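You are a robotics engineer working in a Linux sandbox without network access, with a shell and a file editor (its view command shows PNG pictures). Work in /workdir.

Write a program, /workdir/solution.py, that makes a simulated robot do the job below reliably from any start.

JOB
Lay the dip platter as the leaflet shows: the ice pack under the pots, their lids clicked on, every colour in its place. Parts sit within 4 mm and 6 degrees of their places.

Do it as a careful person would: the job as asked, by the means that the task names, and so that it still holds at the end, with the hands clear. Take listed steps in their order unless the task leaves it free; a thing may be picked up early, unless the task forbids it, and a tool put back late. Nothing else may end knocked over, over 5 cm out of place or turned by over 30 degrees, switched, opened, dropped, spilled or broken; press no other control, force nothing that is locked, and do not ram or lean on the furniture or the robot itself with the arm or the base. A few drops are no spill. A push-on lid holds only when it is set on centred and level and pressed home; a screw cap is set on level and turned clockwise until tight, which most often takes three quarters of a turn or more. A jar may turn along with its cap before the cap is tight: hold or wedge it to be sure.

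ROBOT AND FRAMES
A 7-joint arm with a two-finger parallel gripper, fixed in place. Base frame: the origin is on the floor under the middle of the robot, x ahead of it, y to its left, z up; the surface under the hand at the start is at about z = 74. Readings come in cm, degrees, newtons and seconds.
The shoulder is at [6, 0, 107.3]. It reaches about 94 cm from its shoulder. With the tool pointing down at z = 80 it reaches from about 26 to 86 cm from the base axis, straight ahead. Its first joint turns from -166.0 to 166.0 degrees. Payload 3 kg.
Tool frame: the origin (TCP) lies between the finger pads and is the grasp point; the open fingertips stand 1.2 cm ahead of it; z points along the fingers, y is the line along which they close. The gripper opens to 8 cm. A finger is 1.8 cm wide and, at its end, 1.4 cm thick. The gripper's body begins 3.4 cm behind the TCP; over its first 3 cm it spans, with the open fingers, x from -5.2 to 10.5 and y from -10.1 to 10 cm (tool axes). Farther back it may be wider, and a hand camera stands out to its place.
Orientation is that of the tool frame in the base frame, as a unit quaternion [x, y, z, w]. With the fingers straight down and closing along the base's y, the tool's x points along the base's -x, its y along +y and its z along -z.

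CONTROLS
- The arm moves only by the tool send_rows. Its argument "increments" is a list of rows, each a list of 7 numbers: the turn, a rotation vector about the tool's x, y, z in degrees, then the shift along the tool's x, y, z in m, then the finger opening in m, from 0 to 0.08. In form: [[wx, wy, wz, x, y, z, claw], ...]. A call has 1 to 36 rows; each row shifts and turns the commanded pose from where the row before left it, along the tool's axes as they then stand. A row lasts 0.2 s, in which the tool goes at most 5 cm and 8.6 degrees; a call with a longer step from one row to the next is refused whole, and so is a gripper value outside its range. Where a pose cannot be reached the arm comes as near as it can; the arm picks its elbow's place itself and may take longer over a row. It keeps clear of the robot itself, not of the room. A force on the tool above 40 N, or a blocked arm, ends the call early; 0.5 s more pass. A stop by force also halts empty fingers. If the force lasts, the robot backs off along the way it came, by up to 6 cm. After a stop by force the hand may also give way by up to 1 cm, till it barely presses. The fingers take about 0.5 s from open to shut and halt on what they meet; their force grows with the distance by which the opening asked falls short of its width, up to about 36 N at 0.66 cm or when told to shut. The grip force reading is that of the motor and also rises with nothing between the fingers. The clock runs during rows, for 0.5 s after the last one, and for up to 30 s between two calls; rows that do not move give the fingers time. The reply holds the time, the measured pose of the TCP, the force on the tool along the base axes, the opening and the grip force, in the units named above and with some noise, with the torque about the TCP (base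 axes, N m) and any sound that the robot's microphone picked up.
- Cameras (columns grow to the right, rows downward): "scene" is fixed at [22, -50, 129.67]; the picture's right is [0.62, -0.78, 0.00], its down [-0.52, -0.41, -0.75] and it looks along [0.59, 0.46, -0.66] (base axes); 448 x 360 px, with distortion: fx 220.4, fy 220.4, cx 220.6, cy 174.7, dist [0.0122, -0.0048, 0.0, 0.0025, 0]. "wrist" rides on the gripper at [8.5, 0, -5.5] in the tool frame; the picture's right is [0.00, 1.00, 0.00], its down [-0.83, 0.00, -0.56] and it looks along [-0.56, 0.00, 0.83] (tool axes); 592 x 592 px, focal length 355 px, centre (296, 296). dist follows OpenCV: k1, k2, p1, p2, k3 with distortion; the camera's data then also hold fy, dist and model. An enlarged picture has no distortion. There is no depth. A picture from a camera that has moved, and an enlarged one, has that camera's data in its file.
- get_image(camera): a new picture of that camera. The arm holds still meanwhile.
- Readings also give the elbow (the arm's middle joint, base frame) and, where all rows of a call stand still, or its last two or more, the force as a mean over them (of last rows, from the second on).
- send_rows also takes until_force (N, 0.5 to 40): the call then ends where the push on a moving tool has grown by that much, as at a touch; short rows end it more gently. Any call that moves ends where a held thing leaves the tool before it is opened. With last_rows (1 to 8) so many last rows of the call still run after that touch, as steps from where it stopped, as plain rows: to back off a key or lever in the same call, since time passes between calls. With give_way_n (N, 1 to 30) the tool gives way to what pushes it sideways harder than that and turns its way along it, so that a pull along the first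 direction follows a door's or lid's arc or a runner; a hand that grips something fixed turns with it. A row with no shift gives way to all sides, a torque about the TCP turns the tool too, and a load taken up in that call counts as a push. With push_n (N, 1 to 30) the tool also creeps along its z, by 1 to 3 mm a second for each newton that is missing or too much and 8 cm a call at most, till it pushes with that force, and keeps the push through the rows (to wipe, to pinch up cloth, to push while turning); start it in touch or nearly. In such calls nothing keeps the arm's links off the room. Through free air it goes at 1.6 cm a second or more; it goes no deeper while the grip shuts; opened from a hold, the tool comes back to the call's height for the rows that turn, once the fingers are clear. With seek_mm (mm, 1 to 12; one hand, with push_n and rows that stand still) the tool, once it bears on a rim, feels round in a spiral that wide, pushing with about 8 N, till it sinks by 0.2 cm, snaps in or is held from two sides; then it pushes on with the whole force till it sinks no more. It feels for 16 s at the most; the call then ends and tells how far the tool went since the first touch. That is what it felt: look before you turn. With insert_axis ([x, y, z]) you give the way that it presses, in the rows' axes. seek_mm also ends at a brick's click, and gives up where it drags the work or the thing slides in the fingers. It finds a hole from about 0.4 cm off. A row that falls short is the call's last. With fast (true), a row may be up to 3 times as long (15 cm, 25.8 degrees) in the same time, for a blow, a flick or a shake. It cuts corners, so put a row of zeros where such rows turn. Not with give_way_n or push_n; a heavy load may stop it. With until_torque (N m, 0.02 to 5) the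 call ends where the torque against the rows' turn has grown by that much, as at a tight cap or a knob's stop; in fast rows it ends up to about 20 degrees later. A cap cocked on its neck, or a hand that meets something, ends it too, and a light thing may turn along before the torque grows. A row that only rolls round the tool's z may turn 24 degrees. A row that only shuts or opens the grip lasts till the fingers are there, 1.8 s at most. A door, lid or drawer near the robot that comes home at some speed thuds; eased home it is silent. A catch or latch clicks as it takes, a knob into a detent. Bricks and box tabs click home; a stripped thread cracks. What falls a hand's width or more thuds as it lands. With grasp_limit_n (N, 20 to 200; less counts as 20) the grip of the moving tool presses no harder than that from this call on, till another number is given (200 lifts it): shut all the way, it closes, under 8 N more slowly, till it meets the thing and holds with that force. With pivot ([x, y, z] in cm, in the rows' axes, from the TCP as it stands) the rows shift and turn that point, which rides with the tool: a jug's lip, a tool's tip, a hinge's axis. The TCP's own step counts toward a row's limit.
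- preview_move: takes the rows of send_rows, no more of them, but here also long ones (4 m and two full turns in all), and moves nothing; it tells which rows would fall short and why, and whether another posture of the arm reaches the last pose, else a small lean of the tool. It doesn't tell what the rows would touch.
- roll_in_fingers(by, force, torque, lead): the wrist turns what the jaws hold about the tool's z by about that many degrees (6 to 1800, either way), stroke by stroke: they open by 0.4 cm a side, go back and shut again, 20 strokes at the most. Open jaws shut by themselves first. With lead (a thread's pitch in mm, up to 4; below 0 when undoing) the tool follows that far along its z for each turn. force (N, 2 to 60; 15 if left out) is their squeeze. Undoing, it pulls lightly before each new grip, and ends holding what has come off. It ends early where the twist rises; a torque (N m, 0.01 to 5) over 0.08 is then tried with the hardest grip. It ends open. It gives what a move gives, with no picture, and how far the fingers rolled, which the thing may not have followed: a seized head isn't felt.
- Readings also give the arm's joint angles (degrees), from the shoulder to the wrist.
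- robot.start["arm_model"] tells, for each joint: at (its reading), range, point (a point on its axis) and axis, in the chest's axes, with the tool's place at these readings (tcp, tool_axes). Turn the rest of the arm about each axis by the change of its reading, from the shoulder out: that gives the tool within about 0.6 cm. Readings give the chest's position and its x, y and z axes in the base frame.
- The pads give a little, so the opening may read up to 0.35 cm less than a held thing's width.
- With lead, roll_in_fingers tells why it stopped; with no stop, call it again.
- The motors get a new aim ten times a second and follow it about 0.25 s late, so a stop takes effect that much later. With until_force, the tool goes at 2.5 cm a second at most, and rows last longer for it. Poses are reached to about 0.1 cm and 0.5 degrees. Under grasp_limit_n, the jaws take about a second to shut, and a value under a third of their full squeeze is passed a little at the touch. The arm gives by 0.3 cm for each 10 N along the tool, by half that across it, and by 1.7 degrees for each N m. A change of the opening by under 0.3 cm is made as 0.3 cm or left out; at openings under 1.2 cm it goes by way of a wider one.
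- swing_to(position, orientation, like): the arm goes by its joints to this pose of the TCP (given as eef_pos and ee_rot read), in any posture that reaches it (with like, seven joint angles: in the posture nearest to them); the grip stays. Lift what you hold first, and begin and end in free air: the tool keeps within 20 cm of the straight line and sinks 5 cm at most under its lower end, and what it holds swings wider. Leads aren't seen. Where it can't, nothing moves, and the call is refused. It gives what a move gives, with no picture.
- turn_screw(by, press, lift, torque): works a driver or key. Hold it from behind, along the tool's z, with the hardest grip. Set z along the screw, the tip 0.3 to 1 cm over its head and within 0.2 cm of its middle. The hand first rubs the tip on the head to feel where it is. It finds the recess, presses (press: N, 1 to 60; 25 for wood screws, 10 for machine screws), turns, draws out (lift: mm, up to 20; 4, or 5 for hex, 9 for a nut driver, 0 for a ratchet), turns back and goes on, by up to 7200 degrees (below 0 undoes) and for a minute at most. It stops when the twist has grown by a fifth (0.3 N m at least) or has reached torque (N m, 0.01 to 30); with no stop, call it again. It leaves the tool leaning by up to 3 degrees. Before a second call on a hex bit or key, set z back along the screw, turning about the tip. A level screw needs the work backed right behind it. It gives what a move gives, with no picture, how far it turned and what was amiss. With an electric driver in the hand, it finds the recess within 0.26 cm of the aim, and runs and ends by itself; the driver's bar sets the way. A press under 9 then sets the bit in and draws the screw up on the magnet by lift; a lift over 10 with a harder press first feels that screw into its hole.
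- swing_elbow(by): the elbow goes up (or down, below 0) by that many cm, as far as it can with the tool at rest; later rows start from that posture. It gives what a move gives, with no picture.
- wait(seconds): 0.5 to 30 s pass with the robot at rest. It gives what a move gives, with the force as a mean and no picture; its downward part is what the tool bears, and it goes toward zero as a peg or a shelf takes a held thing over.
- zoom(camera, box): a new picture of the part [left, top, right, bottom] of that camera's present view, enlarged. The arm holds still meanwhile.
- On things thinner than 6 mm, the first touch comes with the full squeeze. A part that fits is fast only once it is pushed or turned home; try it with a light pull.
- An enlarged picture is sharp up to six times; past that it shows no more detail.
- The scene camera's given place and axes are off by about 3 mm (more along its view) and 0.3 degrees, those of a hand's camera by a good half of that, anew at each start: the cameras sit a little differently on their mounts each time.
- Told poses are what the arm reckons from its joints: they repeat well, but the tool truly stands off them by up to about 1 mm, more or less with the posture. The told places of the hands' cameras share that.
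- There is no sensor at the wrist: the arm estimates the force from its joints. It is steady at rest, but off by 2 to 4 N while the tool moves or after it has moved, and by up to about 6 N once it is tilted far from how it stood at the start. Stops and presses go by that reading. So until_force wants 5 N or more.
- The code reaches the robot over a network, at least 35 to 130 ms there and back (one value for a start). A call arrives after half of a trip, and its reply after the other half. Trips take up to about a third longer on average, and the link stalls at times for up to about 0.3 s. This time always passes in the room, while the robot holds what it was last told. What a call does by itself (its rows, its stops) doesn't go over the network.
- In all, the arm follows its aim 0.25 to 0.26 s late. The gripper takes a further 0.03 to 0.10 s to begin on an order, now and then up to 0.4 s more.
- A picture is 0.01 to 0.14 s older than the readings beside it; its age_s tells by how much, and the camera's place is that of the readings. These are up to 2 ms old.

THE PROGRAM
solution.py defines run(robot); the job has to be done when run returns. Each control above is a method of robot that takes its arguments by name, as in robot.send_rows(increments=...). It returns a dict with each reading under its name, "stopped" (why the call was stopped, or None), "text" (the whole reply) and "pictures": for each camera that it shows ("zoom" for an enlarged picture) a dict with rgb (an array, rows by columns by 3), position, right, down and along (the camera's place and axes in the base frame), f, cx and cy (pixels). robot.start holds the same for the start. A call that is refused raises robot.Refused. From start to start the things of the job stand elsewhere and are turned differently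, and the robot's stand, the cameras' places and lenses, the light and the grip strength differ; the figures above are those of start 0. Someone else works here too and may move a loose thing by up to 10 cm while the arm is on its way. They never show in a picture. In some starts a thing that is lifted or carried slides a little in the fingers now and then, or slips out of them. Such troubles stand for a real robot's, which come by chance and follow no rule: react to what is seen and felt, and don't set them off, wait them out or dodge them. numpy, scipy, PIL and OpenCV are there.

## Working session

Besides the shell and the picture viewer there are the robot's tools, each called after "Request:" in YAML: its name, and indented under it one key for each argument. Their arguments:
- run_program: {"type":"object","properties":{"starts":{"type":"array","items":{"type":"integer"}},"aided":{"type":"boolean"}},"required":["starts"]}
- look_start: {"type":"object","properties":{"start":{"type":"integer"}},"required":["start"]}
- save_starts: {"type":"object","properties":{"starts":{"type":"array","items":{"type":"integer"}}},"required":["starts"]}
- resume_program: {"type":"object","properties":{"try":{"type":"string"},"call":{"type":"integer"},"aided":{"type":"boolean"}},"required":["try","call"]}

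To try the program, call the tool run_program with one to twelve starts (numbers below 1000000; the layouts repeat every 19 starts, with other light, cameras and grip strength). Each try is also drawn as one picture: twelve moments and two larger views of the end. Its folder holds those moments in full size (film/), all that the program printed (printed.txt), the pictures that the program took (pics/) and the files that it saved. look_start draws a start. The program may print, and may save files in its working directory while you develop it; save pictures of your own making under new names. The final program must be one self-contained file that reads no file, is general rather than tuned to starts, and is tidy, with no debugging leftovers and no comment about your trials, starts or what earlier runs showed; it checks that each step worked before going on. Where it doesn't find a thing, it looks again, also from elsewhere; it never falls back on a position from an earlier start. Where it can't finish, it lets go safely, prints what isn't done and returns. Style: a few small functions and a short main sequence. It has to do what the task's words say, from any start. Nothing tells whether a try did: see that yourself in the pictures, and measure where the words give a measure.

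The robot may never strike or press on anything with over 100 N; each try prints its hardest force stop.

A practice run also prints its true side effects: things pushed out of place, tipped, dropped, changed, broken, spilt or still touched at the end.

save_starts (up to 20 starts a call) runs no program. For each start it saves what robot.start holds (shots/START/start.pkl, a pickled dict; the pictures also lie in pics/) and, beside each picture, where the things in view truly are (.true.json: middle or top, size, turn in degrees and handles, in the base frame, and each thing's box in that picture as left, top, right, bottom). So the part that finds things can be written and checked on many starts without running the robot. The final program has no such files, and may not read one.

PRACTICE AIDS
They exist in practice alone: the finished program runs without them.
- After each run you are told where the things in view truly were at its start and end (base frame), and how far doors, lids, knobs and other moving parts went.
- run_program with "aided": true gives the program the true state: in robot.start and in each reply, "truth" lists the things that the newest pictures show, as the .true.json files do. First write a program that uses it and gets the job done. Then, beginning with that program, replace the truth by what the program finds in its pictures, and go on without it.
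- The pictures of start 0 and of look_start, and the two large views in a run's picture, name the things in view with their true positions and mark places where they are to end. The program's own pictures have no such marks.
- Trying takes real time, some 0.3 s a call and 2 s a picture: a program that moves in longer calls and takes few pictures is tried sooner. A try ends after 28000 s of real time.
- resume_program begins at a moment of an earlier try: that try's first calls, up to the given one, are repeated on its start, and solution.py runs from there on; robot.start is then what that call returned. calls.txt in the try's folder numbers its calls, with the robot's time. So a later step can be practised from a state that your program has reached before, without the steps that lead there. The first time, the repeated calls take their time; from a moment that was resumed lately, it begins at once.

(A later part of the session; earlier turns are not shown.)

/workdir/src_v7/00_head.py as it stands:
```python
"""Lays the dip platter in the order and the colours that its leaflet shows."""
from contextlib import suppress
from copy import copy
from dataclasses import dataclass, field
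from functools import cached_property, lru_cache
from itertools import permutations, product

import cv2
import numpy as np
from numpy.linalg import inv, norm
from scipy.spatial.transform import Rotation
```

```bash
cd /workdir && wc -l src/*.py && cat src/00_head.py src/10_geometry.py src/20_models.py
```

```text
   12 src/00_head.py
  156 src/10_geometry.py
  134 src/20_models.py
   94 src/25_things.py
  248 src/30_vision.py
  176 src/40_world.py
  153 src/50_arm.py
   98 src/60_survey.py
  161 src/70_plan.py
  408 src/80_job.py
 1640 total
"""Lays the dip platter in the order and the colours that its leaflet shows."""
from collections import namedtuple
from contextlib import suppress
from copy import copy
from dataclasses import dataclass, field
from functools import cached_property, lru_cache
from itertools import permutations, product

import cv2
import numpy as np
from numpy.linalg import inv, norm
from scipy.spatial.transform import Rotation


# ---------------------------------------------------------------- poses (4 x 4, cm, degrees)

EX, EY, EZ = np.eye(3)
DOWN = np.diag([-1.0, 1.0, -1.0])


def pose(place=(0, 0, 0), axes=np.eye(3)):
    return np.block([[axes, np.reshape(place, (3, 1))], [np.zeros(3), 1.0]])


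def turn(vector):
    return Rotation.from_rotvec(np.radians(vector)).as_matrix()


def flat(x=0.0, y=0.0, z=0.0, yaw=0.0):
    return pose((x, y, z), turn(yaw * EZ))


def carry(m, points):
    return np.asarray(points, float) @ m[:3, :3].T + m[:3, 3]


def shifted(m, by):
    return pose(m[:3, 3] + by, m[:3, :3])


def nudged(m, step):
    """The pose shifted by step[:3] and turned about its origin by the rotation vector step[3:]."""
    return pose(m[:3, 3] + step[:3], turn(step[3:]) @ m[:3, :3])


def between(a, b):
    """The step that nudges pose a to pose b."""
    return np.append(b[:3, 3] - a[:3, 3], np.degrees(Rotation.from_matrix(b[:3, :3] @ a[:3, :3].T).as_rotvec()))


def gap(a, b):
    """How far two poses are apart, in cm and in degrees."""
    return norm(between(a, b).reshape(2, 3), axis=1)


def yaw_of(m):
    return np.degrees(np.arctan2(m[1, 0] - m[0, 1], m[0, 0] + m[1, 1]))


def unit(v):
    return v / np.maximum(norm(v, axis=-1, keepdims=True), 1e-9)


def dot(a, b):
    return np.einsum("...i,...i", a, b)


def circle(count, start=0.0):
    angles = np.radians(start + np.arange(count) * 360 / count)
    return np.column_stack([np.cos(angles), np.sin(angles), 0 * angles])


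def grid(a, b, counts):
    return np.stack(np.meshgrid(*map(np.linspace, a, b, counts)), -1).reshape(-1, 3)


def shell(a, b, spacing):
    """Points all over the faces of a block."""
    counts = (np.abs(np.subtract(b, a)) / spacing + 2).astype(int)
    return np.vstack([grid(a, b, np.where(axis, 2, counts)) for axis in np.eye(3)])


# ---------------------------------------------------------------- wire models

class Shape:
    """A thing's edges and colours as they show in a picture, and the solids that it fills."""

    def __init__(self, grain=0.2, plain=False):
        self.grain, self.plain = grain, plain      # plain: of one colour right up to its outline
        self.edges = np.zeros((0, 14))        # point, way, two face normals, rounding, shows as a crease
        self.skin = np.zeros((0, 7))          # point, normal, colour
        self.surface = np.zeros((0, 3))
        self.boxes, self.drums = [], []

    def add_edges(self, points, ways, face_a, face_b, rounding=0.0, crease=True):
        columns = np.broadcast_arrays(points, ways, face_a, face_b)
        self.edges = np.vstack([self.edges, np.hstack([*columns, np.tile([rounding, crease], (len(points), 1))])])
        return self

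    def line(self, a, b, face_a=EZ, face_b=EZ, rounding=0.0, spacing=0.5, crease=True):
        way = np.subtract(b, a)
        count = max(2, int(norm(way) / spacing + 0.4))
        points = a + np.outer((np.arange(count) + 1) / (count + 1), way)
        return self.add_edges(points - rounding * (face_a + face_b), unit(way), face_a, face_b, rounding, crease)

    def ring(self, centre, radius, up=1, out=1):
        radial = circle(max(16, int(14 * radius)))
        return self.add_edges(centre + radius * radial, np.cross(EZ, radial), up * EZ, out * radial)

    def box(self, a, b, edges="", rounding=0.0, spacing=0.5):
        """A block between two corners; edges names those that show: t(op), u(pright), b(ottom)."""
        low, high = np.minimum(a, b), np.maximum(a, b)
        self.boxes.append((low + 0.3 * rounding, high - 0.3 * rounding))
        self.surface = np.vstack([self.surface, shell(low, high, self.grain)])
        for (way, u, v), s, t in product([(EX, EY, EZ), (EY, EX, EZ), (EZ, EX, EY)], (-1, 1), (-1, 1)):
            if ("u" if way[2] else "t" if t > 0 else "b") in edges:
                start = np.where(s * u + t * v > 0, high, low)
                self.line(start, start + way * (high - low), s * u, t * v, rounding, spacing)
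        return self

    def drum(self, x, y, low, high, radius, shows=True):
        self.drums.append((x, y, low, high, radius))
        out, arc, z = shell((0, 0, low), (radius, 2 * np.pi * radius, high), self.grain).T
        self.surface = np.vstack([self.surface, np.c_[x + out * np.cos(arc / radius), y + out * np.sin(arc / radius), z]])
        for u, v in product((-EX, EX), (-EY, EY)) if shows else ():
            corner = (x, y, 0) + radius * (u + v)
            self.line(corner + low * EZ, corner + high * EZ, u, v, radius, 0.35, crease=False)
        return self

    def paint(self, colour, points, normals=(0, 0, 0)):
        columns = np.broadcast_arrays(points, normals)
        self.skin = np.vstack([self.skin, np.hstack([*columns, np.full((len(points), 1), list(COLOURS).index(colour))])])
        return self

    @cached_property
    def halo(self):
        """Points around the shape, painted like it."""
        corners = grid(self.surface.min(0) - 1.2, self.surface.max(0) + 1.2, (2, 2, 2))
        return np.column_stack([corners, 0 * corners, np.full(8, self.skin[0, 6])])

    def outline(self, eye, chosen=slice(None)):
        """Points on the edges as seen from eye (or from many), the edges' ways, which of them show,
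        and for those that bound the thing, the way out of it."""
        points, ways, face_a, face_b, rounding, crease = np.hsplit(self.edges[chosen], [3, 6, 9, 12, 13])
        sight = eye[..., None, :] - points
        see_a, see_b = dot(sight, face_a) > 0, dot(sight, face_b) > 0
        across = np.cross(ways, sight)
        near = np.minimum(rounding / norm(across, axis=-1, keepdims=True), 1)
        across = unit(across)
        tangent = across * np.sign(dot(across, face_a + face_b))[..., None] * np.sqrt(1 - near ** 2)
        bulge = np.where((see_a & see_b)[..., None], unit(face_a + face_b), tangent + near * np.cross(across, ways))
        rim = see_a ^ see_b
        return points + rounding * bulge, ways, rim | (see_a & (crease[:, 0] > 0)), tangent * rim[..., None]

    def hides(self, eye, points, margin):
        """Which points lie behind the solids, grown by margin."""
        sight = eye - points + 1e-9
        hidden = np.zeros(len(points), bool)
        for low, high in self.boxes:
            a, b = (low - margin - points) / sight, (high + margin - points) / sight
            hidden |= np.maximum(np.minimum(a, b).max(1), 0) < np.minimum(np.maximum(a, b).min(1), 1)
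        for x, y, low, high, radius in self.drums:
            a, b = (low - margin - points[:, 2]) / sight[:, 2], (high + margin - points[:, 2]) / sight[:, 2]
            first, last = np.maximum(np.minimum(a, b), 0), np.minimum(np.maximum(a, b), 1)
            off, way = points[:, :2] - (x, y), sight[:, :2]
            nearest = np.clip(-dot(off, way) / dot(way, way), first, last)
            hidden |= (first < last) & (norm(off + nearest[:, None] * way, axis=1) < radius + margin)
        return hidden


# ---------------------------------------------------------------- what the things look like

COLOURS = {  # hue, how far off it may be, least and most saturation, least brightness
    "slate": (205, 180, 0.0, 0.22, 60), "wood": (34, 9, 0.28, 0.8, 50), "white": (0, 180, 0.0, 0.16, 165),
    "clear": (0, 180, 0.0, 0.25, 165), "sky": (202, 12, 0.33, 1.0, 150), "blue": (226, 17, 0.22, 1.0, 30),
    "green": (138, 22, 0.22, 1.0, 30), "red": (1, 11, 0.4, 1.0, 50), "cream": (48, 22, 0.07, 0.32, 170),
    "herb": (73, 14, 0.17, 0.45, 120), "salmon": (22, 8, 0.38, 0.68, 150), "orange": (20, 6, 0.5, 1.0, 65),
    "lime": (98, 32, 0.22, 0.8, 40), "ivory": (42, 38, 0.03, 0.27, 95), "yellow": (52, 10, 0.38, 1.0, 130),
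    "beige": (28, 14, 0.1, 0.46, 70),
}
BOARD_GREY = np.array([136, 141, 145])
SLOTS = 5.28 * (np.arange(4) - 1.5)
SOCKETS, RACKS, RAILS = [(0.5, -42), (8, -42)], list(product((-11.6, -7.6), (24, 37))), (18.5, 42.4)    # stands on the boards
DRAWING, DRAWING_SCALE = np.array([4.7, -10.15, 0]), 0.35       # the view from above on the leaflet


@lru_cache(None)
def fingers_shape(opening):
    """The fingers, in the tool's frame."""
    shape = Shape(0.3)
    steps = [(0, 1.47, 1.2, 0.1), (0, 1.62, 0.1, -0.5), (0.7, 2.05, -0.5, -1.3), (0.9, 2.4, -1.3, -1.9), (0.9, 2.75, -1.9, -3.4)]
    for side, (inner, outer, a, b) in product((-1, 1), steps):
        shape.box((-0.92, side * (opening / 2 + inner), a), (0.92, side * (opening / 2 + outer), b))
    return shape


@lru_cache(None)
def palm_shape():
    """The gripper's body, the camera, the wrist and all places where the forearm's end may be, in the tool's frame."""
    shape = Shape(0.8).box((-2.3, -10.1, -3.4), (2.3, 10.1, -10)).drum(0, 0, -16, -9, 5.5, False)
    shape.surface = np.vstack([shape.surface, *(radius * circle(60) - back * EZ for radius, back in [(9.5, 15.2), (13.4, 16.8), (15, 20.7)])])
    return shape.box((0, -2, -4.7), (10.9, 2, -9)).box((-5.2, -3.2, -5), (0, 3.2, -9))


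def finger_edges(opening):
    shape = Shape()
    pad_top, pad_far, pad_inner, pad_tip = (0.88, 0.92, -0.53), (-0.9, 0.82, -0.515), (-0.96, 0.02, -0.45), (0.75, 0.97, 1.09)
    tip, heel, bend = (0.755, 1.447, 1.07), (0.70, 1.635, -0.435), (0.95, 2.54, -2.17)
    lines = [(pad_top, pad_far), (pad_far, pad_inner), (pad_top, pad_tip), (tip, heel), (heel, bend),
             (pad_far, (-0.85, 1.53, -1.9)), (tip, (0.75, 0.2, 1.09))]
    for side, ends in product((-1, 1), lines):
        a, b = (np.add(ends, (0, opening / 2, 0)) * (1, side, 1))
        shape.line(a, b, EX, EX, spacing=0.15)
    return shape


def boards_shape():
    shape = Shape()
    for side in (-1, 1):
        a, b = np.array([(-13.9, 16.63 * side, 0), (11.8, 44.33 * side, 0.8)])
        shape.box(a, b).box(a, b - 0.08 * EZ, "t", spacing=1.2).paint("slate", grid(a + (1, side, 0.8), b - (1, side, 0), (4, 3, 1)))
    for x, y in SOCKETS:
        shape.drum(x, y, 0.8, 3.0, 1.1, False)
    for y in RAILS:
        shape.box((4.1, y - 0.5, 0.8), (10.8, y + 0.5, 1.8))
    for (x, y), side, end in product(RACKS, (-1, 1), (-1, 1)):
        shape.box((x + 0.3 * side, y + 3.0 * end, 0.8), (x + 0.6 * side, y + 3.8 * end, 1.5))
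    return shape.paint("wood", grid((-16.5, -42, 0), (-16.5, 42, 0), (1, 10, 1))).paint("wood", grid((-8, -12, 0), (8, 12, 0), (3, 2, 1)))


def leaflet_shape():
    """The sheet: x runs up it, z stands out of it."""
    shape = Shape().box((0, -21.3, -0.2), (30.1, 21.3, 0), "t", spacing=1.2)
    corners = DRAWING + DRAWING_SCALE * np.array([(-10, -14, 0), (-10, 14, 0), (10, 14, 0), (10, -14, 0)])
    for a, b in zip(corners, np.roll(corners, 1, 0)):
        shape.line(a, b)
    return shape.paint("white", grid((0.5, -20, 0), (29, 20, 0), (2, 8, 1))).paint("white", grid((3, -2, 0), (7, 2, 0), (2, 2, 1)))


def platter_shape():
    shape = Shape().box((-10, -14, 0), (10, 14, 0.75)).paint("wood", grid((-9.6, -13.6, 2), (9.6, 13.6, 2), (2, 6, 1)))
    for x, high in (-10, 2.4), (0, 4.8), (9.2, 4.8):
        shape.box((x, -14, 0), (x + 0.8, 14, high), "t", 0.1)
    for side in (-1, 1):
        shape.box((-9.2, 13.2 * side, 0), (0, 14 * side, 2.4), "t", 0.1).box((0.8, 13.2 * side, 0), (9.2, 14 * side, 4.8), "t", 0.1)
        shape.box((0.8, 11.3 * side, 0), (9.2, 13.2 * side, 3.95)).line((0.8, 11.3 * side, 4), (9.2, 11.3 * side, 4), EZ, -side * EY, 0.1)
        for x in 0.8, 8.1:
            shape.box((x, 7 * side, 0), (x + 1.1, 11.3 * side, 1.6), "t", 0.05)
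        for x, y in product((-9.2, -0.6), SLOTS):
            shape.box((x, y + 0.38 * side, 0.8), (x + 0.6, y + 0.62 * side, 2.4), "t", spacing=0.25)
    return shape


def ice_shape():
    return Shape(plain=True).box((-2.77, -10.97, 0), (2.77, 10.97, 1.77), "tub", 0.3).paint("sky", grid((-2, -10, 0.9), (2, 10, 0.9), (2, 8, 1)))


def holder_shape():
    shape = Shape().box((-4.05, -13.05, 0), (4.05, 13.05, 0.45), "t").paint("white", grid((-3.3, -12, 0.4), (3.3, 12, 0.4), (2, 8, 1)))
    for y in -8.8, 0, 8.8:
        shape.ring((0, y, 0.45), 2.53, out=-1)
    for y in -4.4, 4.4:
        shape.drum(0, y, 0.45, 2.8, 0.9).ring((0, y, 2.8), 0.9)
    return shape


def pot_shape(colour, dip):
    shape = Shape().drum(0, 0, 0, 5.15, 2.38).ring(5.12 * EZ, 2.38).ring(5.12 * EZ, 2.13, out=-1).ring(0.08 * EZ, 2.36, up=-1)
    return shape.paint(colour, 2.3 * circle(12) + 3.8 * EZ, circle(12)).paint(dip, 0.9 * circle(5) + 4.6 * EZ, EZ)


def lid_shape():
    shape = Shape().drum(0, 0, 0, 1.35, 2.74).ring(1.3 * EZ, 2.74).ring(0.93 * EZ, 2.74).ring(0.1 * EZ, 2.73, up=-1)
    return shape.paint("clear", 2 * circle(10) + EZ)


def spoon_shape():
    shape = Shape().drum(0, 0, 0, 7.6, 0.44).paint("wood", grid((0, 0, 3), (0, 0, 10.5), (1, 1, 10)))
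    rim = circle(20)[:, [2, 0, 1]] * (1, 1.2, 1.8) + (-0.3, 0, 9.4)
    for a, b in zip(rim, np.roll(rim, 1, 0)):
        shape.line(a, b, -EX, unit(np.cross(b - a, -EX)))
    return shape.box((-0.2, -0.8, 8.1), (0.35, 0.8, 10.7))


def divider_shape():
    shape = Shape().box((-0.2, -4.45, 0), (0.2, 4.45, 2.8), "tub", 0.04)
    for end, (z, face) in product((-EY, EY), [(0, -EZ), (2.8, EZ)]):
        shape.line(4.45 * end + (-0.12, 0, z), 4.45 * end + (0.12, 0, z), end, face, 0.04, 0.04)
    for face in -EX, EX:
        shape.paint("white", grid((0, -4.1, 0.1), (0, 4.1, 2.7), (1, 6, 3)) + 0.1 * face, face)
    return shape.paint("white", grid((0, -4.1, 0), (0, 4.1, 2.8), (1, 4, 2)), np.tile([-EZ, EZ], (4, 1)))


def bundle_shape(colour):
    shape = Shape(plain=True).box((-3.5, -1.7, 1.25), (3.5, 1.7, 2.2), rounding=0.2).box((-3.5, -1.15, 0.3), (3.5, 1.15, 3.15))
    middle, radial = 1.72 * EZ, circle(20)[:, [2, 0, 1]]
    for u, v in product((-EY, EY), (-EZ, EZ)):
        corner = middle + 1.72 * (u + v)
        shape.line(corner - 3.5 * EX, corner + 3.5 * EX, u, v, 1.72, 0.35, crease=False)
    for x, face in (-3.5, -EX), (3.5, EX), (-0.06, radial), (0, radial), (0.06, radial):       # the ends and the band
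        shape.add_edges(middle + 1.72 * radial + x * EX, np.cross(EX, radial), radial, face)
    return shape.paint(colour, grid((-2.9, -0.9, 1.72), (2.9, 0.9, 1.72), (6, 2, 1)))
```

```bash
cd /workdir && cat src/25_things.py src/30_vision.py && cat t_spm.py
```

```text
# ---------------------------------------------------------------- how the things lie and are held

HALF_TURNS, ALL_TURNS = [flat(), flat(yaw=180)], [flat(yaw=yaw) for yaw in range(0, 360, 15)]

# A point between the pads, the line they close along, the width there, the drawback, and how much deeper one pad has to reach.
Grip = namedtuple("Grip", "core line width drawback offset", defaults=[0.0])


@dataclass(eq=False)
class Kind:
    grips: tuple = ()
    twins: tuple = (flat(),)    # the turns that leave it as it was
    rests: tuple = (flat(),)    # how it can lie on level ground
    stands: tuple = (flat(),)   # how it may be put down there
    seats: tuple = ()           # where the boards have a stand for it
    ends: tuple = ()            # where the fingertips can bear on it, if not on its middle
    wobble: float = 8.0         # how far it may lean where it is found, in degrees
    short: float = 0.45         # how far short of its place it may be let go
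    sag: float = 1.7            # how far it may slide down in the fingers without leaving them
    room: float = None          # how far off its place it may lie, if that place does not hold it
    drop: float = 0.0           # how far it has to slide in by itself, where the fingers can't follow
    squeeze: float = 32.0       # how hard it is gripped, in newtons
    rolls: bool = False         # about its x
    clicks: bool = False
    from_front: bool = False    # whether it is carried low along the platter's front, not over the pots
    feels: bool = False         # whether it can feel its way in, like a round peg


@dataclass(eq=False)
class Thing:
    name: str
    shape: Shape
    pose: np.ndarray = None
    kind: Kind = Kind(wobble=0)
    base: object = None       # what it belongs in or on,
    place: np.ndarray = None  # and where
    laid: bool = False        # whether it is home there
    pressed: bool = False     # whether it was pressed since it was last put down
    fitting: list = field(default_factory=list)     # the parts that belong in or on it
    detours: int = 0          # how often it was put down elsewhere
    nudges: int = 0           # how often it was drawn towards its place
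    strokes: int = 0          # how often it was drawn aside
    misses: list = field(default_factory=list)      # the grasps that failed
    doubts: list = field(default_factory=list)      # where it was thought to be when something went wrong

    @property
    def goal(self):
        return self.base.pose @ self.place

    @property
    def riders(self):
        return [part for part in self.fitting if part.laid]

    def move_to(self, at):
        for rider in self.riders:
            rider.move_to(at @ inv(self.pose) @ rider.pose)
        self.pose = at


def make_parts():
    """The parts by their sort; their places are given by the leaflet."""
    ice = Kind([Grip((0, 0, z), EX, 5.55, z) for z in (0.8, 1.0)], HALF_TURNS, room=0.29, drop=4.0)
    holder = Kind([Grip((0, 4.4, z), way, 1.8, z) for z in (1.4, 1.9) for way in circle(12)[:6]], HALF_TURNS)
    pot = Kind([Grip((0, 0, z), EX, 4.8, z) for z in (3.8, 4.4)], ALL_TURNS, [flat(), pose(2.4 * EZ, turn(90 * EY))],
               [flat(), *(pose(0.62 * EZ, turn(lean * EX)) for lean in (-15, 15))], short=1.0, feels=True)
    lid = Kind([Grip((0, 0, z), EX, 5.5, 4 * z) for z in (0.75, 1.0, 1.25)], ALL_TURNS, short=0.6, clicks=True)
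    lying = [pose((0, -5.6, 0.45), turn(-lean * EX) @ turn(side * EZ)) for lean, side in product((90, 76), (90, -90))]
    handle = [Grip((0, 0, z), way, 0.88, 7 + abs(z - 5) / 2) for z in (1.0, 3.0, 5.0, 6.5) for way in circle(16)[:8]]
    turning = [Grip((0, 0, z), turn(skew * EX) @ EY, abs(skew) / 15, 60) for z, skew in product((1.8, 5.8), (-55, -30, 30, 55))]
    spoon = Kind([Grip((0, 0, 7.7), EX, 0.88, 0), Grip((0, 0, 8.9), EX, 0.7, 4), Grip((0, 0, 9.4), EY, 2.4, 6), *handle, *turning],
                 rests=[flat(), *lying[:2]], stands=lying, seats=[flat(x, y, 0.8) for x, y in SOCKETS],
                 ends=[9.4 * EZ, 1.8 * EZ], short=1.0, sag=2.8, feels=True, from_front=True)
    flips = HALF_TURNS + [pose(2.8 * EZ, turn(180 * axis)) for axis in (EX, EY)]
    ways_up = [flat(), pose(4.45 * EZ, turn(-90 * EX) @ turn(180 * EZ)), pose((-1.4, 0, 0.2), turn(90 * EY))]
    faces = [Grip((0, y, z), EX, 0.4, 2 * (y + z)) for y, z in [(0, 1.4), (0, 2.2), (1.5, 1.9), (3.3, 1.9)]]
    sides = [Grip((0, y, 1.4), turn(skew * EY) @ EZ, 2.8, 8 + abs(skew) / 4, abs(skew) / 41)
             for y, skew in product((0, 2.5), (0, 12, 16, 20, -12, -16, -20)) if y or skew >= 0]
    divider = Kind(faces + sides, flips, ways_up, ways_up[:2], [flat(x, y, 0.8) for x, y in RACKS], short=0.9, room=0.36)
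    flanks = [Grip((x, 0, z), turn(skew * EX) @ EY, 3.35, 5 * z + 3 * x + abs(skew) / 2) for x, z, skew in product((0, 2.2), (1.4, 2.0), (0, -20, 20))]
    bundle = Kind([*flanks, Grip((0, 0, 1.8), EX, 7.0, 32), Grip((0, 0, 3.5), EY, 2.3, 36)],
                  HALF_TURNS, wobble=4, room=0.29, drop=2.7, squeeze=20, rolls=True)
    vegetables = {"carrot": "orange", "cucumber": "lime", "pepper": "red", "radish": "ivory", "corn": "yellow"}
    dips = {"green": "herb", "blue": "cream", "red": "salmon"}
    return {
        "ice": [Thing("ice pack", ice_shape(), kind=ice)],
        "holder": [Thing("pot holder", holder_shape(), kind=holder)],
        "pots": [Thing(f"{colour} pot", pot_shape(colour, dip), kind=pot) for colour, dip in dips.items()],
        "lids": [Thing("lid", lid_shape(), kind=lid) for _ in range(3)],
        "spoons": [Thing("spoon", spoon_shape(), kind=spoon) for _ in range(2)],
        "dividers": [Thing("divider", divider_shape(), kind=divider) for _ in range(4)],
        "bundles": [Thing(f"{name} bundle", bundle_shape(colour), kind=bundle) for name, colour in vegetables.items()],
    }


# ---------------------------------------------------------------- pictures

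RANDOM = np.random.default_rng(0)
MODEL_ERROR = 0.06      # how true the models' edges are, in cm


def camera_of(picture):
    return pose(picture["position"], np.column_stack([picture[key] for key in ("right", "down", "along")]))


class View:
    """A picture of the hand's camera, with the camera's pose and the hand that shows in it."""

    def __init__(self, picture, camera, tool, opening, gain=1):
        self.rgb, self.glare = cv2.GaussianBlur(picture["rgb"] * np.float32(gain), (0, 0), 0.8), 255 * np.float32(np.min(gain))
        self.focal, self.centre = picture["f"], np.array([picture["cx"], picture["cy"]]) - 0.5
        self.camera, self.hand = camera, Thing("hand", fingers_shape(round(opening, 1)), tool)
        self.fresh = np.ones(self.rgb.shape[:2], bool)      # where edges are not accounted for

    def project(self, points):
        local = carry(inv(self.camera), points)
        return self.centre + self.focal * local[..., :2] / np.maximum(local[..., 2:], 0.01)

    def read(self, image, pixels):
        """The image's values at these pixels; zero outside it."""
        u, v = np.moveaxis(np.clip(pixels + 0.5, 0, np.array(image.shape[1::-1]) - 1).astype(int), -1, 0)
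        return image[v, u]

    def hidden(self, points, things, margin=0.12):
        hidden = np.zeros(len(points), bool)
        for thing in things:
            back = inv(thing.pose)
            hidden |= thing.shape.hides(carry(back, self.camera[:3, 3]), carry(back, points), margin)
        return hidden

    def since(self, before, ground):
        """The same view with what an earlier one from that place shows too blanked out: its edges, its wood and its white."""
        square = self.camera[:3, 3] + self.camera[:3, 2] * (ground - self.camera[2, 3]) / self.camera[2, 2] + 8 * circle(4)
        warp = cv2.getPerspectiveTransform(np.float32(before.project(square)), np.float32(self.project(square)))
        old, seen = (cv2.warpPerspective(image, warp, self.free.shape[::-1]) for image in (before.detail, np.uint8(before.free)))
        high, low = cv2.dilate(old, np.ones((5, 5))), cv2.erode(old, np.ones((5, 5)))
        differs = (np.maximum(self.detail - high, low - self.detail) - 0.1 * (high - low)).max(2) > 0.02
        new = (cv2.blur(np.float32(differs), (7, 7)) > 0.12) | (seen == 0)
        view = copy(self)
        view.fresh = new | ((high - low).max(2) < 0.05)
        view.colours = self.colours & (new[..., None] | [name not in ("wood", "white", "beige") for name in COLOURS])
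        return view

    def without(self, known, covered):
        """The same view with the edges of the known things and what is behind them blanked out, and the covered things wholly."""
        fresh, depth = np.uint8(self.fresh), np.full((148, 148), 1000.0)
        for thing in known:
            points, ways, _, _ = edges_in_view(self, thing, [])
            cv2.polylines(fresh, self.project(points[:, None] + 0.5 * np.stack([ways, -ways], 1)).round().astype(np.int32), False, 0, 4)
            points = carry(thing.pose, thing.shape.surface[::2])
            cells = np.clip(self.project(points) * 148 / self.free.shape[::-1], 0, 147).astype(int)
            np.minimum.at(depth, (cells[:, 1], cells[:, 0]), norm(points - self.camera[:3, 3], axis=1))
        free = self.free.astype(np.uint8)
        for thing in covered:
            points = carry(thing.pose, thing.shape.surface[::7])
            points = points[carry(inv(self.camera), points)[:, 2] > 2]
            if len(points):
                cv2.fillConvexPoly(free, cv2.convexHull(self.project(points).astype(np.int32)), 0)
        view = copy(self)
        view.free, view.fresh, view.grain, view.colours = free > 0, fresh > 0, self.grain * fresh, self.colours
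        view.depth = free * cv2.resize(cv2.morphologyEx(depth, cv2.MORPH_OPEN, np.ones((3, 3))), free.shape[::-1], interpolation=cv2.INTER_NEAREST)
        return view

    @cached_property
    def free(self):
        """Where the picture shows something other than the fingers."""
        size = self.rgb.shape[1::-1]
        pixels = grid((0, 0, 1), (size[0], size[1], 1), (148, 148, 1))
        far = carry(self.camera, 30 * (pixels - (*self.centre, 0)) / (self.focal, self.focal, 1))
        free = np.pad(~self.hidden(far, [self.hand]).reshape(148, 148)[1:-1, 1:-1], 1)
        return cv2.resize(free.astype(np.uint8), size, interpolation=cv2.INTER_NEAREST) > 0

    @cached_property
    def depth(self):
        """How far one sees at each pixel, at the most."""
        return 1000.0 * self.free

    @cached_property
    def detail(self):
        """The picture without light and shade."""
        shaded = np.log(self.rgb + 10)
        return shaded - cv2.GaussianBlur(shaded, (0, 0), 4)

    @cached_property
    def grain(self):
        """The way of the edges around each pixel, as a complex number of twice its angle."""
        slope = (cv2.Sobel(self.rgb, -1, 0, 1) - 1j * cv2.Sobel(self.rgb, -1, 1, 0)) / 8
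        square = (slope ** 2).sum(2)
        real, imaginary, power = (cv2.GaussianBlur(part, (0, 0), 2.0) for part in (square.real, square.imag, (abs(slope) ** 2).sum(2)))
        return (real + 1j * imaginary) / (power + 15)

    @cached_property
    def colours(self):
        """For each pixel and each of COLOURS, whether the pixel has it."""
        hue, saturation, value = np.split(cv2.cvtColor(np.minimum(self.rgb, self.glare), cv2.COLOR_RGB2HSV), 3, axis=2)
        saturation += 0.25 * (saturation > 0.15) * (np.median(self.rgb, 2, keepdims=True) > self.glare)      # glare washes colours out
        middle, wide, least, most, dark = np.array(list(COLOURS.values()), np.float32).T
        return (abs((hue - middle + 180) % 360 - 180) <= wide) & (least <= saturation) & (saturation <= most) & (value >= dark)


def colour_share(skin, poses, views):
    """For each pose, the share of the skin that shows in its own colour."""
    points, normals, colour = np.hsplit(skin, [3, 6])
    good, seen = 0, 0.2 * len(points)
    tinted = (colour[:, 0] == list(COLOURS).index("white")) & (abs(poses[:, 2, :3] @ normals.T) < 0.7 * norm(normals, axis=1))
    for view in views:
        eyes = np.einsum("ni,nij->nj", view.camera[:3, 3] - poses[:, :3, 3], poses[:, :3, :3])
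        pixels = view.project(points @ poses[:, :3, :3].transpose(0, 2, 1) + poses[:, None, :3, 3])
        shows = (view.read(view.depth, pixels) > norm(eyes[:, None] - points, axis=2) - 1.5) & (eyes @ normals.T >= dot(points, normals))
        colours = view.read(view.colours, pixels)
        matches = colours[:, np.arange(len(points)), colour[:, 0].astype(int)] | tinted & colours[..., -1]
        good, seen = good + (shows & matches).sum(1), seen + shows.sum(1)
    return good / seen


def edge_share(shape, poses, views):
    """For each pose, how well the pictures' edges run along the shape's."""
    chosen = np.linspace(0, len(shape.edges) - 1, 110).astype(int)
    good, seen = 0, 15
    for view in views:
        eyes = np.einsum("ni,nij->nj", view.camera[:3, 3] - poses[:, :3, 3], poses[:, :3, :3])
        points, ways, shows, _ = shape.outline(eyes, chosen)
        pixels, ahead = (view.project(p @ poses[:, :3, :3].transpose(0, 2, 1) + poses[:, None, :3, 3]) for p in (points, points + 0.05 * ways))
        shows &= view.read(view.depth, pixels) > norm(eyes[:, None] - points, axis=2) - 1.5
        way = unit(ahead - pixels) @ (1, -1j)
        good, seen = good + (shows * (view.read(view.grain, pixels) * way ** 2).real).sum(1), seen + shows.sum(1)
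    return good / seen


def scatter(poses, spread, count):
    """So many poses strewn around the given ones."""
    poses = np.array(poses)[np.arange(count) % len(poses)]
    steps = RANDOM.normal(size=(count, 6)) * spread
    poses[:, :3, 3] += steps[:, :3]
    poses[:, :3, :3] = turn(steps[:, 3:]) @ poses[:, :3, :3]
    return poses


def likely_poses(shape, guesses, views, spread, relief=None):
    """Climbs from the best of many guessed poses to the few that suit the pictures best; they rest on the relief."""
    def resting(poses):
        if relief:
            poses[:, 2, 3] += relief.rise(poses, feelers)[:, 0]
        return poses

    def contrast(poses):
        likely = relief.covers(poses @ middle) * np.interp((poses @ middle)[:, 2, 3] - relief.ground, (4, 9), (1, 0.5)) if relief else 1
        return likely * colour_share(shape.skin, poses, views) * (1 - 0.6 * colour_share(shape.halo, poses, views))

    def merit(poses):
        return contrast(poses) * (0.3 + edge_share(shape, poses, views))

    middle, feelers = pose(shape.surface.mean(0)), RANDOM.choice(shape.surface, 70)
    shares = np.concatenate([contrast(resting(part)) for part in np.array_split(guesses, len(guesses) // 5000 + 1)])
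    poses = guesses[np.argsort(-shares)[:min(12000, 1500 + (shares > 0.6 * shares.max()).sum())]]
    merits = np.concatenate([merit(part) for part in np.array_split(poses, 4)])
    for keep, scale in (200, 1.0), (120, 0.8), (80, 0.6), (60, 0.4), (50, 0.3), (40, 0.2):
        best = np.argsort(-merits)[:keep]
        tried = np.concatenate([poses[best], resting(scatter(poses[best] @ middle, scale * spread, 9 * keep) @ inv(middle))])
        merits = merit(tried).reshape(10, keep)
        poses, merits = tried[merits.argmax(0) * keep + np.arange(keep)], merits.max(0)
    distinct = []
    for at in poses[np.argsort(-merits)]:
        if all(gap(at @ middle, other @ middle)[0] > 0.8 for other in distinct):
            distinct.append(at)
    return distinct[:5]


def edges_in_view(view, thing, others):
    """The thing's edge points that the view shows, their ways along and out, and their share of all that face it."""
    eye, axes = carry(inv(thing.pose), view.camera[:3, 3]), thing.pose[:3, :3]
    points, ways, facing, outward = thing.shape.outline(eye)
    facing &= ~thing.shape.hides(eye, points, -0.05)
    points = carry(thing.pose, points)
    shows = facing & (abs(view.project(points) / view.rgb.shape[1::-1] - 0.5) < 0.49).all(1)
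    shows[shows] = ~view.hidden(points[shows], others) & view.read(view.fresh, view.project(points[shows]))
    return points[shows], ways[shows] @ axes.T, outward[shows] @ axes.T, shows.sum() / max(facing.sum(), 1)


def edge_marks(view, thing, others, frame, reach):
    """For the thing's edge points in view: how a step in frame moves them across the edge (pixels),
    and the offsets and strengths of the nearby edges in the picture."""
    points, ways, outward, _ = edges_in_view(view, thing, others)
    if not len(points):
        return np.zeros((0, 14))
    pixels = view.project(points)
    along = unit(view.project(points + 0.01 * ways) - pixels)
    across = along[:, ::-1] * (1, -1)
    side = np.sign(dot(view.project(points + 0.01 * outward) - pixels, across))[:, None]
    by_shift = np.column_stack([dot(view.project(points + 0.01 * axis) - pixels, across) / 0.01 for axis in frame[:3, :3].T])
    by_turn = np.radians(np.cross(carry(inv(frame), points), by_shift))
    span = min(reach * norm(by_shift, axis=1).mean(), 40) + 3
    offsets = np.arange(-span, span, 0.34)
    strip = (pixels[:, None] + offsets[:, None] * across[:, None]).astype(np.float32)
    profile = sum(cv2.remap(view.rgb, strip + np.float32(k * along[:, None]), None, cv2.INTER_CUBIC, borderMode=cv2.BORDER_REPLICATE) for k in (-2, 0, 2)) / 3
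    slope = norm(profile[:, 4:] - profile[:, :-4], axis=2)
    peaks = (slope[:, 1:-1] * (slope[:, 1:-1] >= slope[:, 2:]) * (slope[:, 1:-1] > slope[:, :-2])) ** 2
    peaks *= view.read(view.fresh, strip[:, 3:-3]) / (peaks + 60)
    if thing.shape.plain:
        own = view.colours[..., int(thing.shape.skin[0, 6])]
        inside, outside = (view.read(own, strip[:, 3:-3] + k * (side * across)[:, None]) for k in (-2.5, 2.5))
        bounding = peaks * (inside & ~outside)
        peaks = np.where(bounding.max(1, keepdims=True) > 0.3, np.maximum(bounding, 0.15 * peaks), peaks)
    strongest = np.argsort(-peaks, axis=1)[:, :4]
    blur = np.maximum(MODEL_ERROR * norm(by_shift, axis=1, keepdims=True), 1)
    return np.hstack([np.hstack([by_shift, by_turn, offsets[3:-3][strongest]]) / blur, np.take_along_axis(peaks, strongest, 1)])


def best_step(marks, spread, so_far, starts, widest):
    """The step that lays most edge points on edges of the picture, and the share that then lie on one;
    in that share, few edges that run one way count as much as many that run another."""
    moves, offsets, strengths = np.hsplit(marks, [6, 10])
    steps = RANDOM.normal(size=(starts, 6)) * spread * np.linspace(0, 1, starts)[:, None]
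    for width in np.geomspace(widest, 1.0, 9):
        miss = offsets - (steps @ moves.T)[..., None]
        near = strengths * np.exp(-0.5 * (miss / width) ** 2)
        total = near.sum(2) + 0.1
        stiffness = (moves.T * (1 - 0.1 / total)[:, None]) @ moves + np.diag((2 * width / spread) ** 2)
        pull = ((near * miss).sum(2) / total) @ moves - (steps + so_far) * (2 * width / spread) ** 2
        steps += np.linalg.solve(stiffness, pull[..., None])[..., 0]
    best = np.argmax(np.log(total).sum(1) - 2 * (((steps + so_far) / spread) ** 2).sum(1))
    ways = unit(moves[:, :3])
    weights = dot(ways @ inv(ways.T @ ways + (4 + len(ways) / 12) * np.eye(3)), ways)
    return steps[best], near[best].max(1) @ weights / max(weights.sum(), 1.6)


def fit(thing, views, others, spread, frame=None):
    """The thing's pose near the present one that suits the pictures' edges best, and how well.
    spread is how far it may be off, in the axes of frame."""
    frame = pose(thing.pose[:3, 3]) if frame is None else frame
    spread, total = np.array(spread, float), np.zeros(6)
    moved = Thing(thing.name, thing.shape, thing.pose)
    reach = 2.5 * spread[:3].max() + 4 * np.radians(spread[3:].max())
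    for scale, starts, widest in (1, 120, 4.0), (0.25, 1, 2.0), (0.1, 1, 1.2):
        marks = np.vstack([edge_marks(view, moved, others + [view.hand] * (thing.name != "fingers"), frame, scale * reach) for view in views])
        if len(marks) < 8:
            return thing.pose, 0.0
        step, share = best_step(marks, spread, total, starts, widest)
        total += step
        moved.pose = frame @ nudged(pose(), total) @ inv(frame) @ thing.pose
    return moved.pose, share
from dev import *
def model(x0=-0.33,x1=-0.03,s1=0.9,x2=0.3,s2=0.5,top=7.9,w=1.2,h=1.8,c=9.4,r=0.44,bot=0.0):
    shape = Shape().drum(0, 0, bot, top, r).ring(bot*EZ,r,up=-1).ring(top*EZ,r).paint("wood", grid((0, 0, 3), (0, 0, 10.5), (1, 1, 10)))
    rim, bend, back = (size * circle(20)[:, [2, 0, 1]] * (1, w, h) + (x, 0, c) for x, size in [(x0, 1), (x1, s1), (x2, s2)])
    before = -EX
    for a, b in (rim, bend), (bend, back):
        faces = unit(np.cross(np.roll(a, -1, 0) - a, b - a))
        shape.add_edges((a + np.roll(a, -1, 0)) / 2, unit(np.roll(a, -1, 0) - a), before, faces, crease=a is rim)
        for share in 0.2, 0.5, 0.8:
            shape.add_edges(a + share * (b - a), unit(b - a), np.roll(faces, 1, 0), faces, crease=False)
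        before = faces
    shape.add_edges((b + np.roll(b, -1, 0)) / 2, unit(np.roll(b, -1, 0) - b), before, EX, crease=False)
    return shape.box((-0.28, -0.8, 8.2), (-0.05, 0.8, 10.6)).box((-0.05, -0.45, 8.7), (0.3, 0.45, 10.1))
if __name__=='__main__':
    data=[]
    for run,n,sl in ('036_start107',55,0),('036_start107',56,1.87),('036_start110',46,1.22),('036_start110',56,1.8),('035_start103',45,0),('035_start103',46,0),('035_start103',49,0),('035_start103',50,0),('035_start104',46,0),('035_start104',50,0):
        v,tb,d=load_v(run,n); k=d['load'][0] if d['load'] else min((11,12),key=lambda k:gap(tb.things[k].pose,v.hand.pose)[0])
        sp=tb.things[k]
        at=shifted(d['load'][1],sl*EZ) if d['load'] else inv(v.hand.pose)@sp.pose
        data.append((v,v.hand.pose@at,[] if d['load'] else [tb.boards]))
    def score(p):
        sh=model(**p); return [fit(Thing('spoon',sh,at),[v],o,(0.03,0.15,0.1,2,1,1),v.hand.pose) for v,at,o in data]
    p=dict(x0=-0.33,x1=-0.03,s1=0.9,x2=0.3,s2=0.5,top=7.9,w=1.2,h=1.8,c=9.4,r=0.44,bot=0.0)
    best=np.mean([q for _,q in score(p)]); print(best)
    for step in 0.08,0.04,0.04,0.02,0.02:
        for k in p:
            for s in (step,-step):
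                t=dict(p); t[k]+=s; q=np.mean([q for _,q in score(t)])
                if q>best+0.001: p,best=t,q; break
        print(best,{k:round(v,2) for k,v in p.items()})
    ims=[]
    for (v,at,o),(new,q) in zip(data,score(p)):
        print(round(q,2),between(inv(v.hand.pose)@at,inv(v.hand.pose)@new))
        ims.append(overlay(v,[Thing('spoon',model(**p),new)],o,scale=2)[460:1184,490:700])
    sheet(ims[:4]+ims[6:8],6)
```

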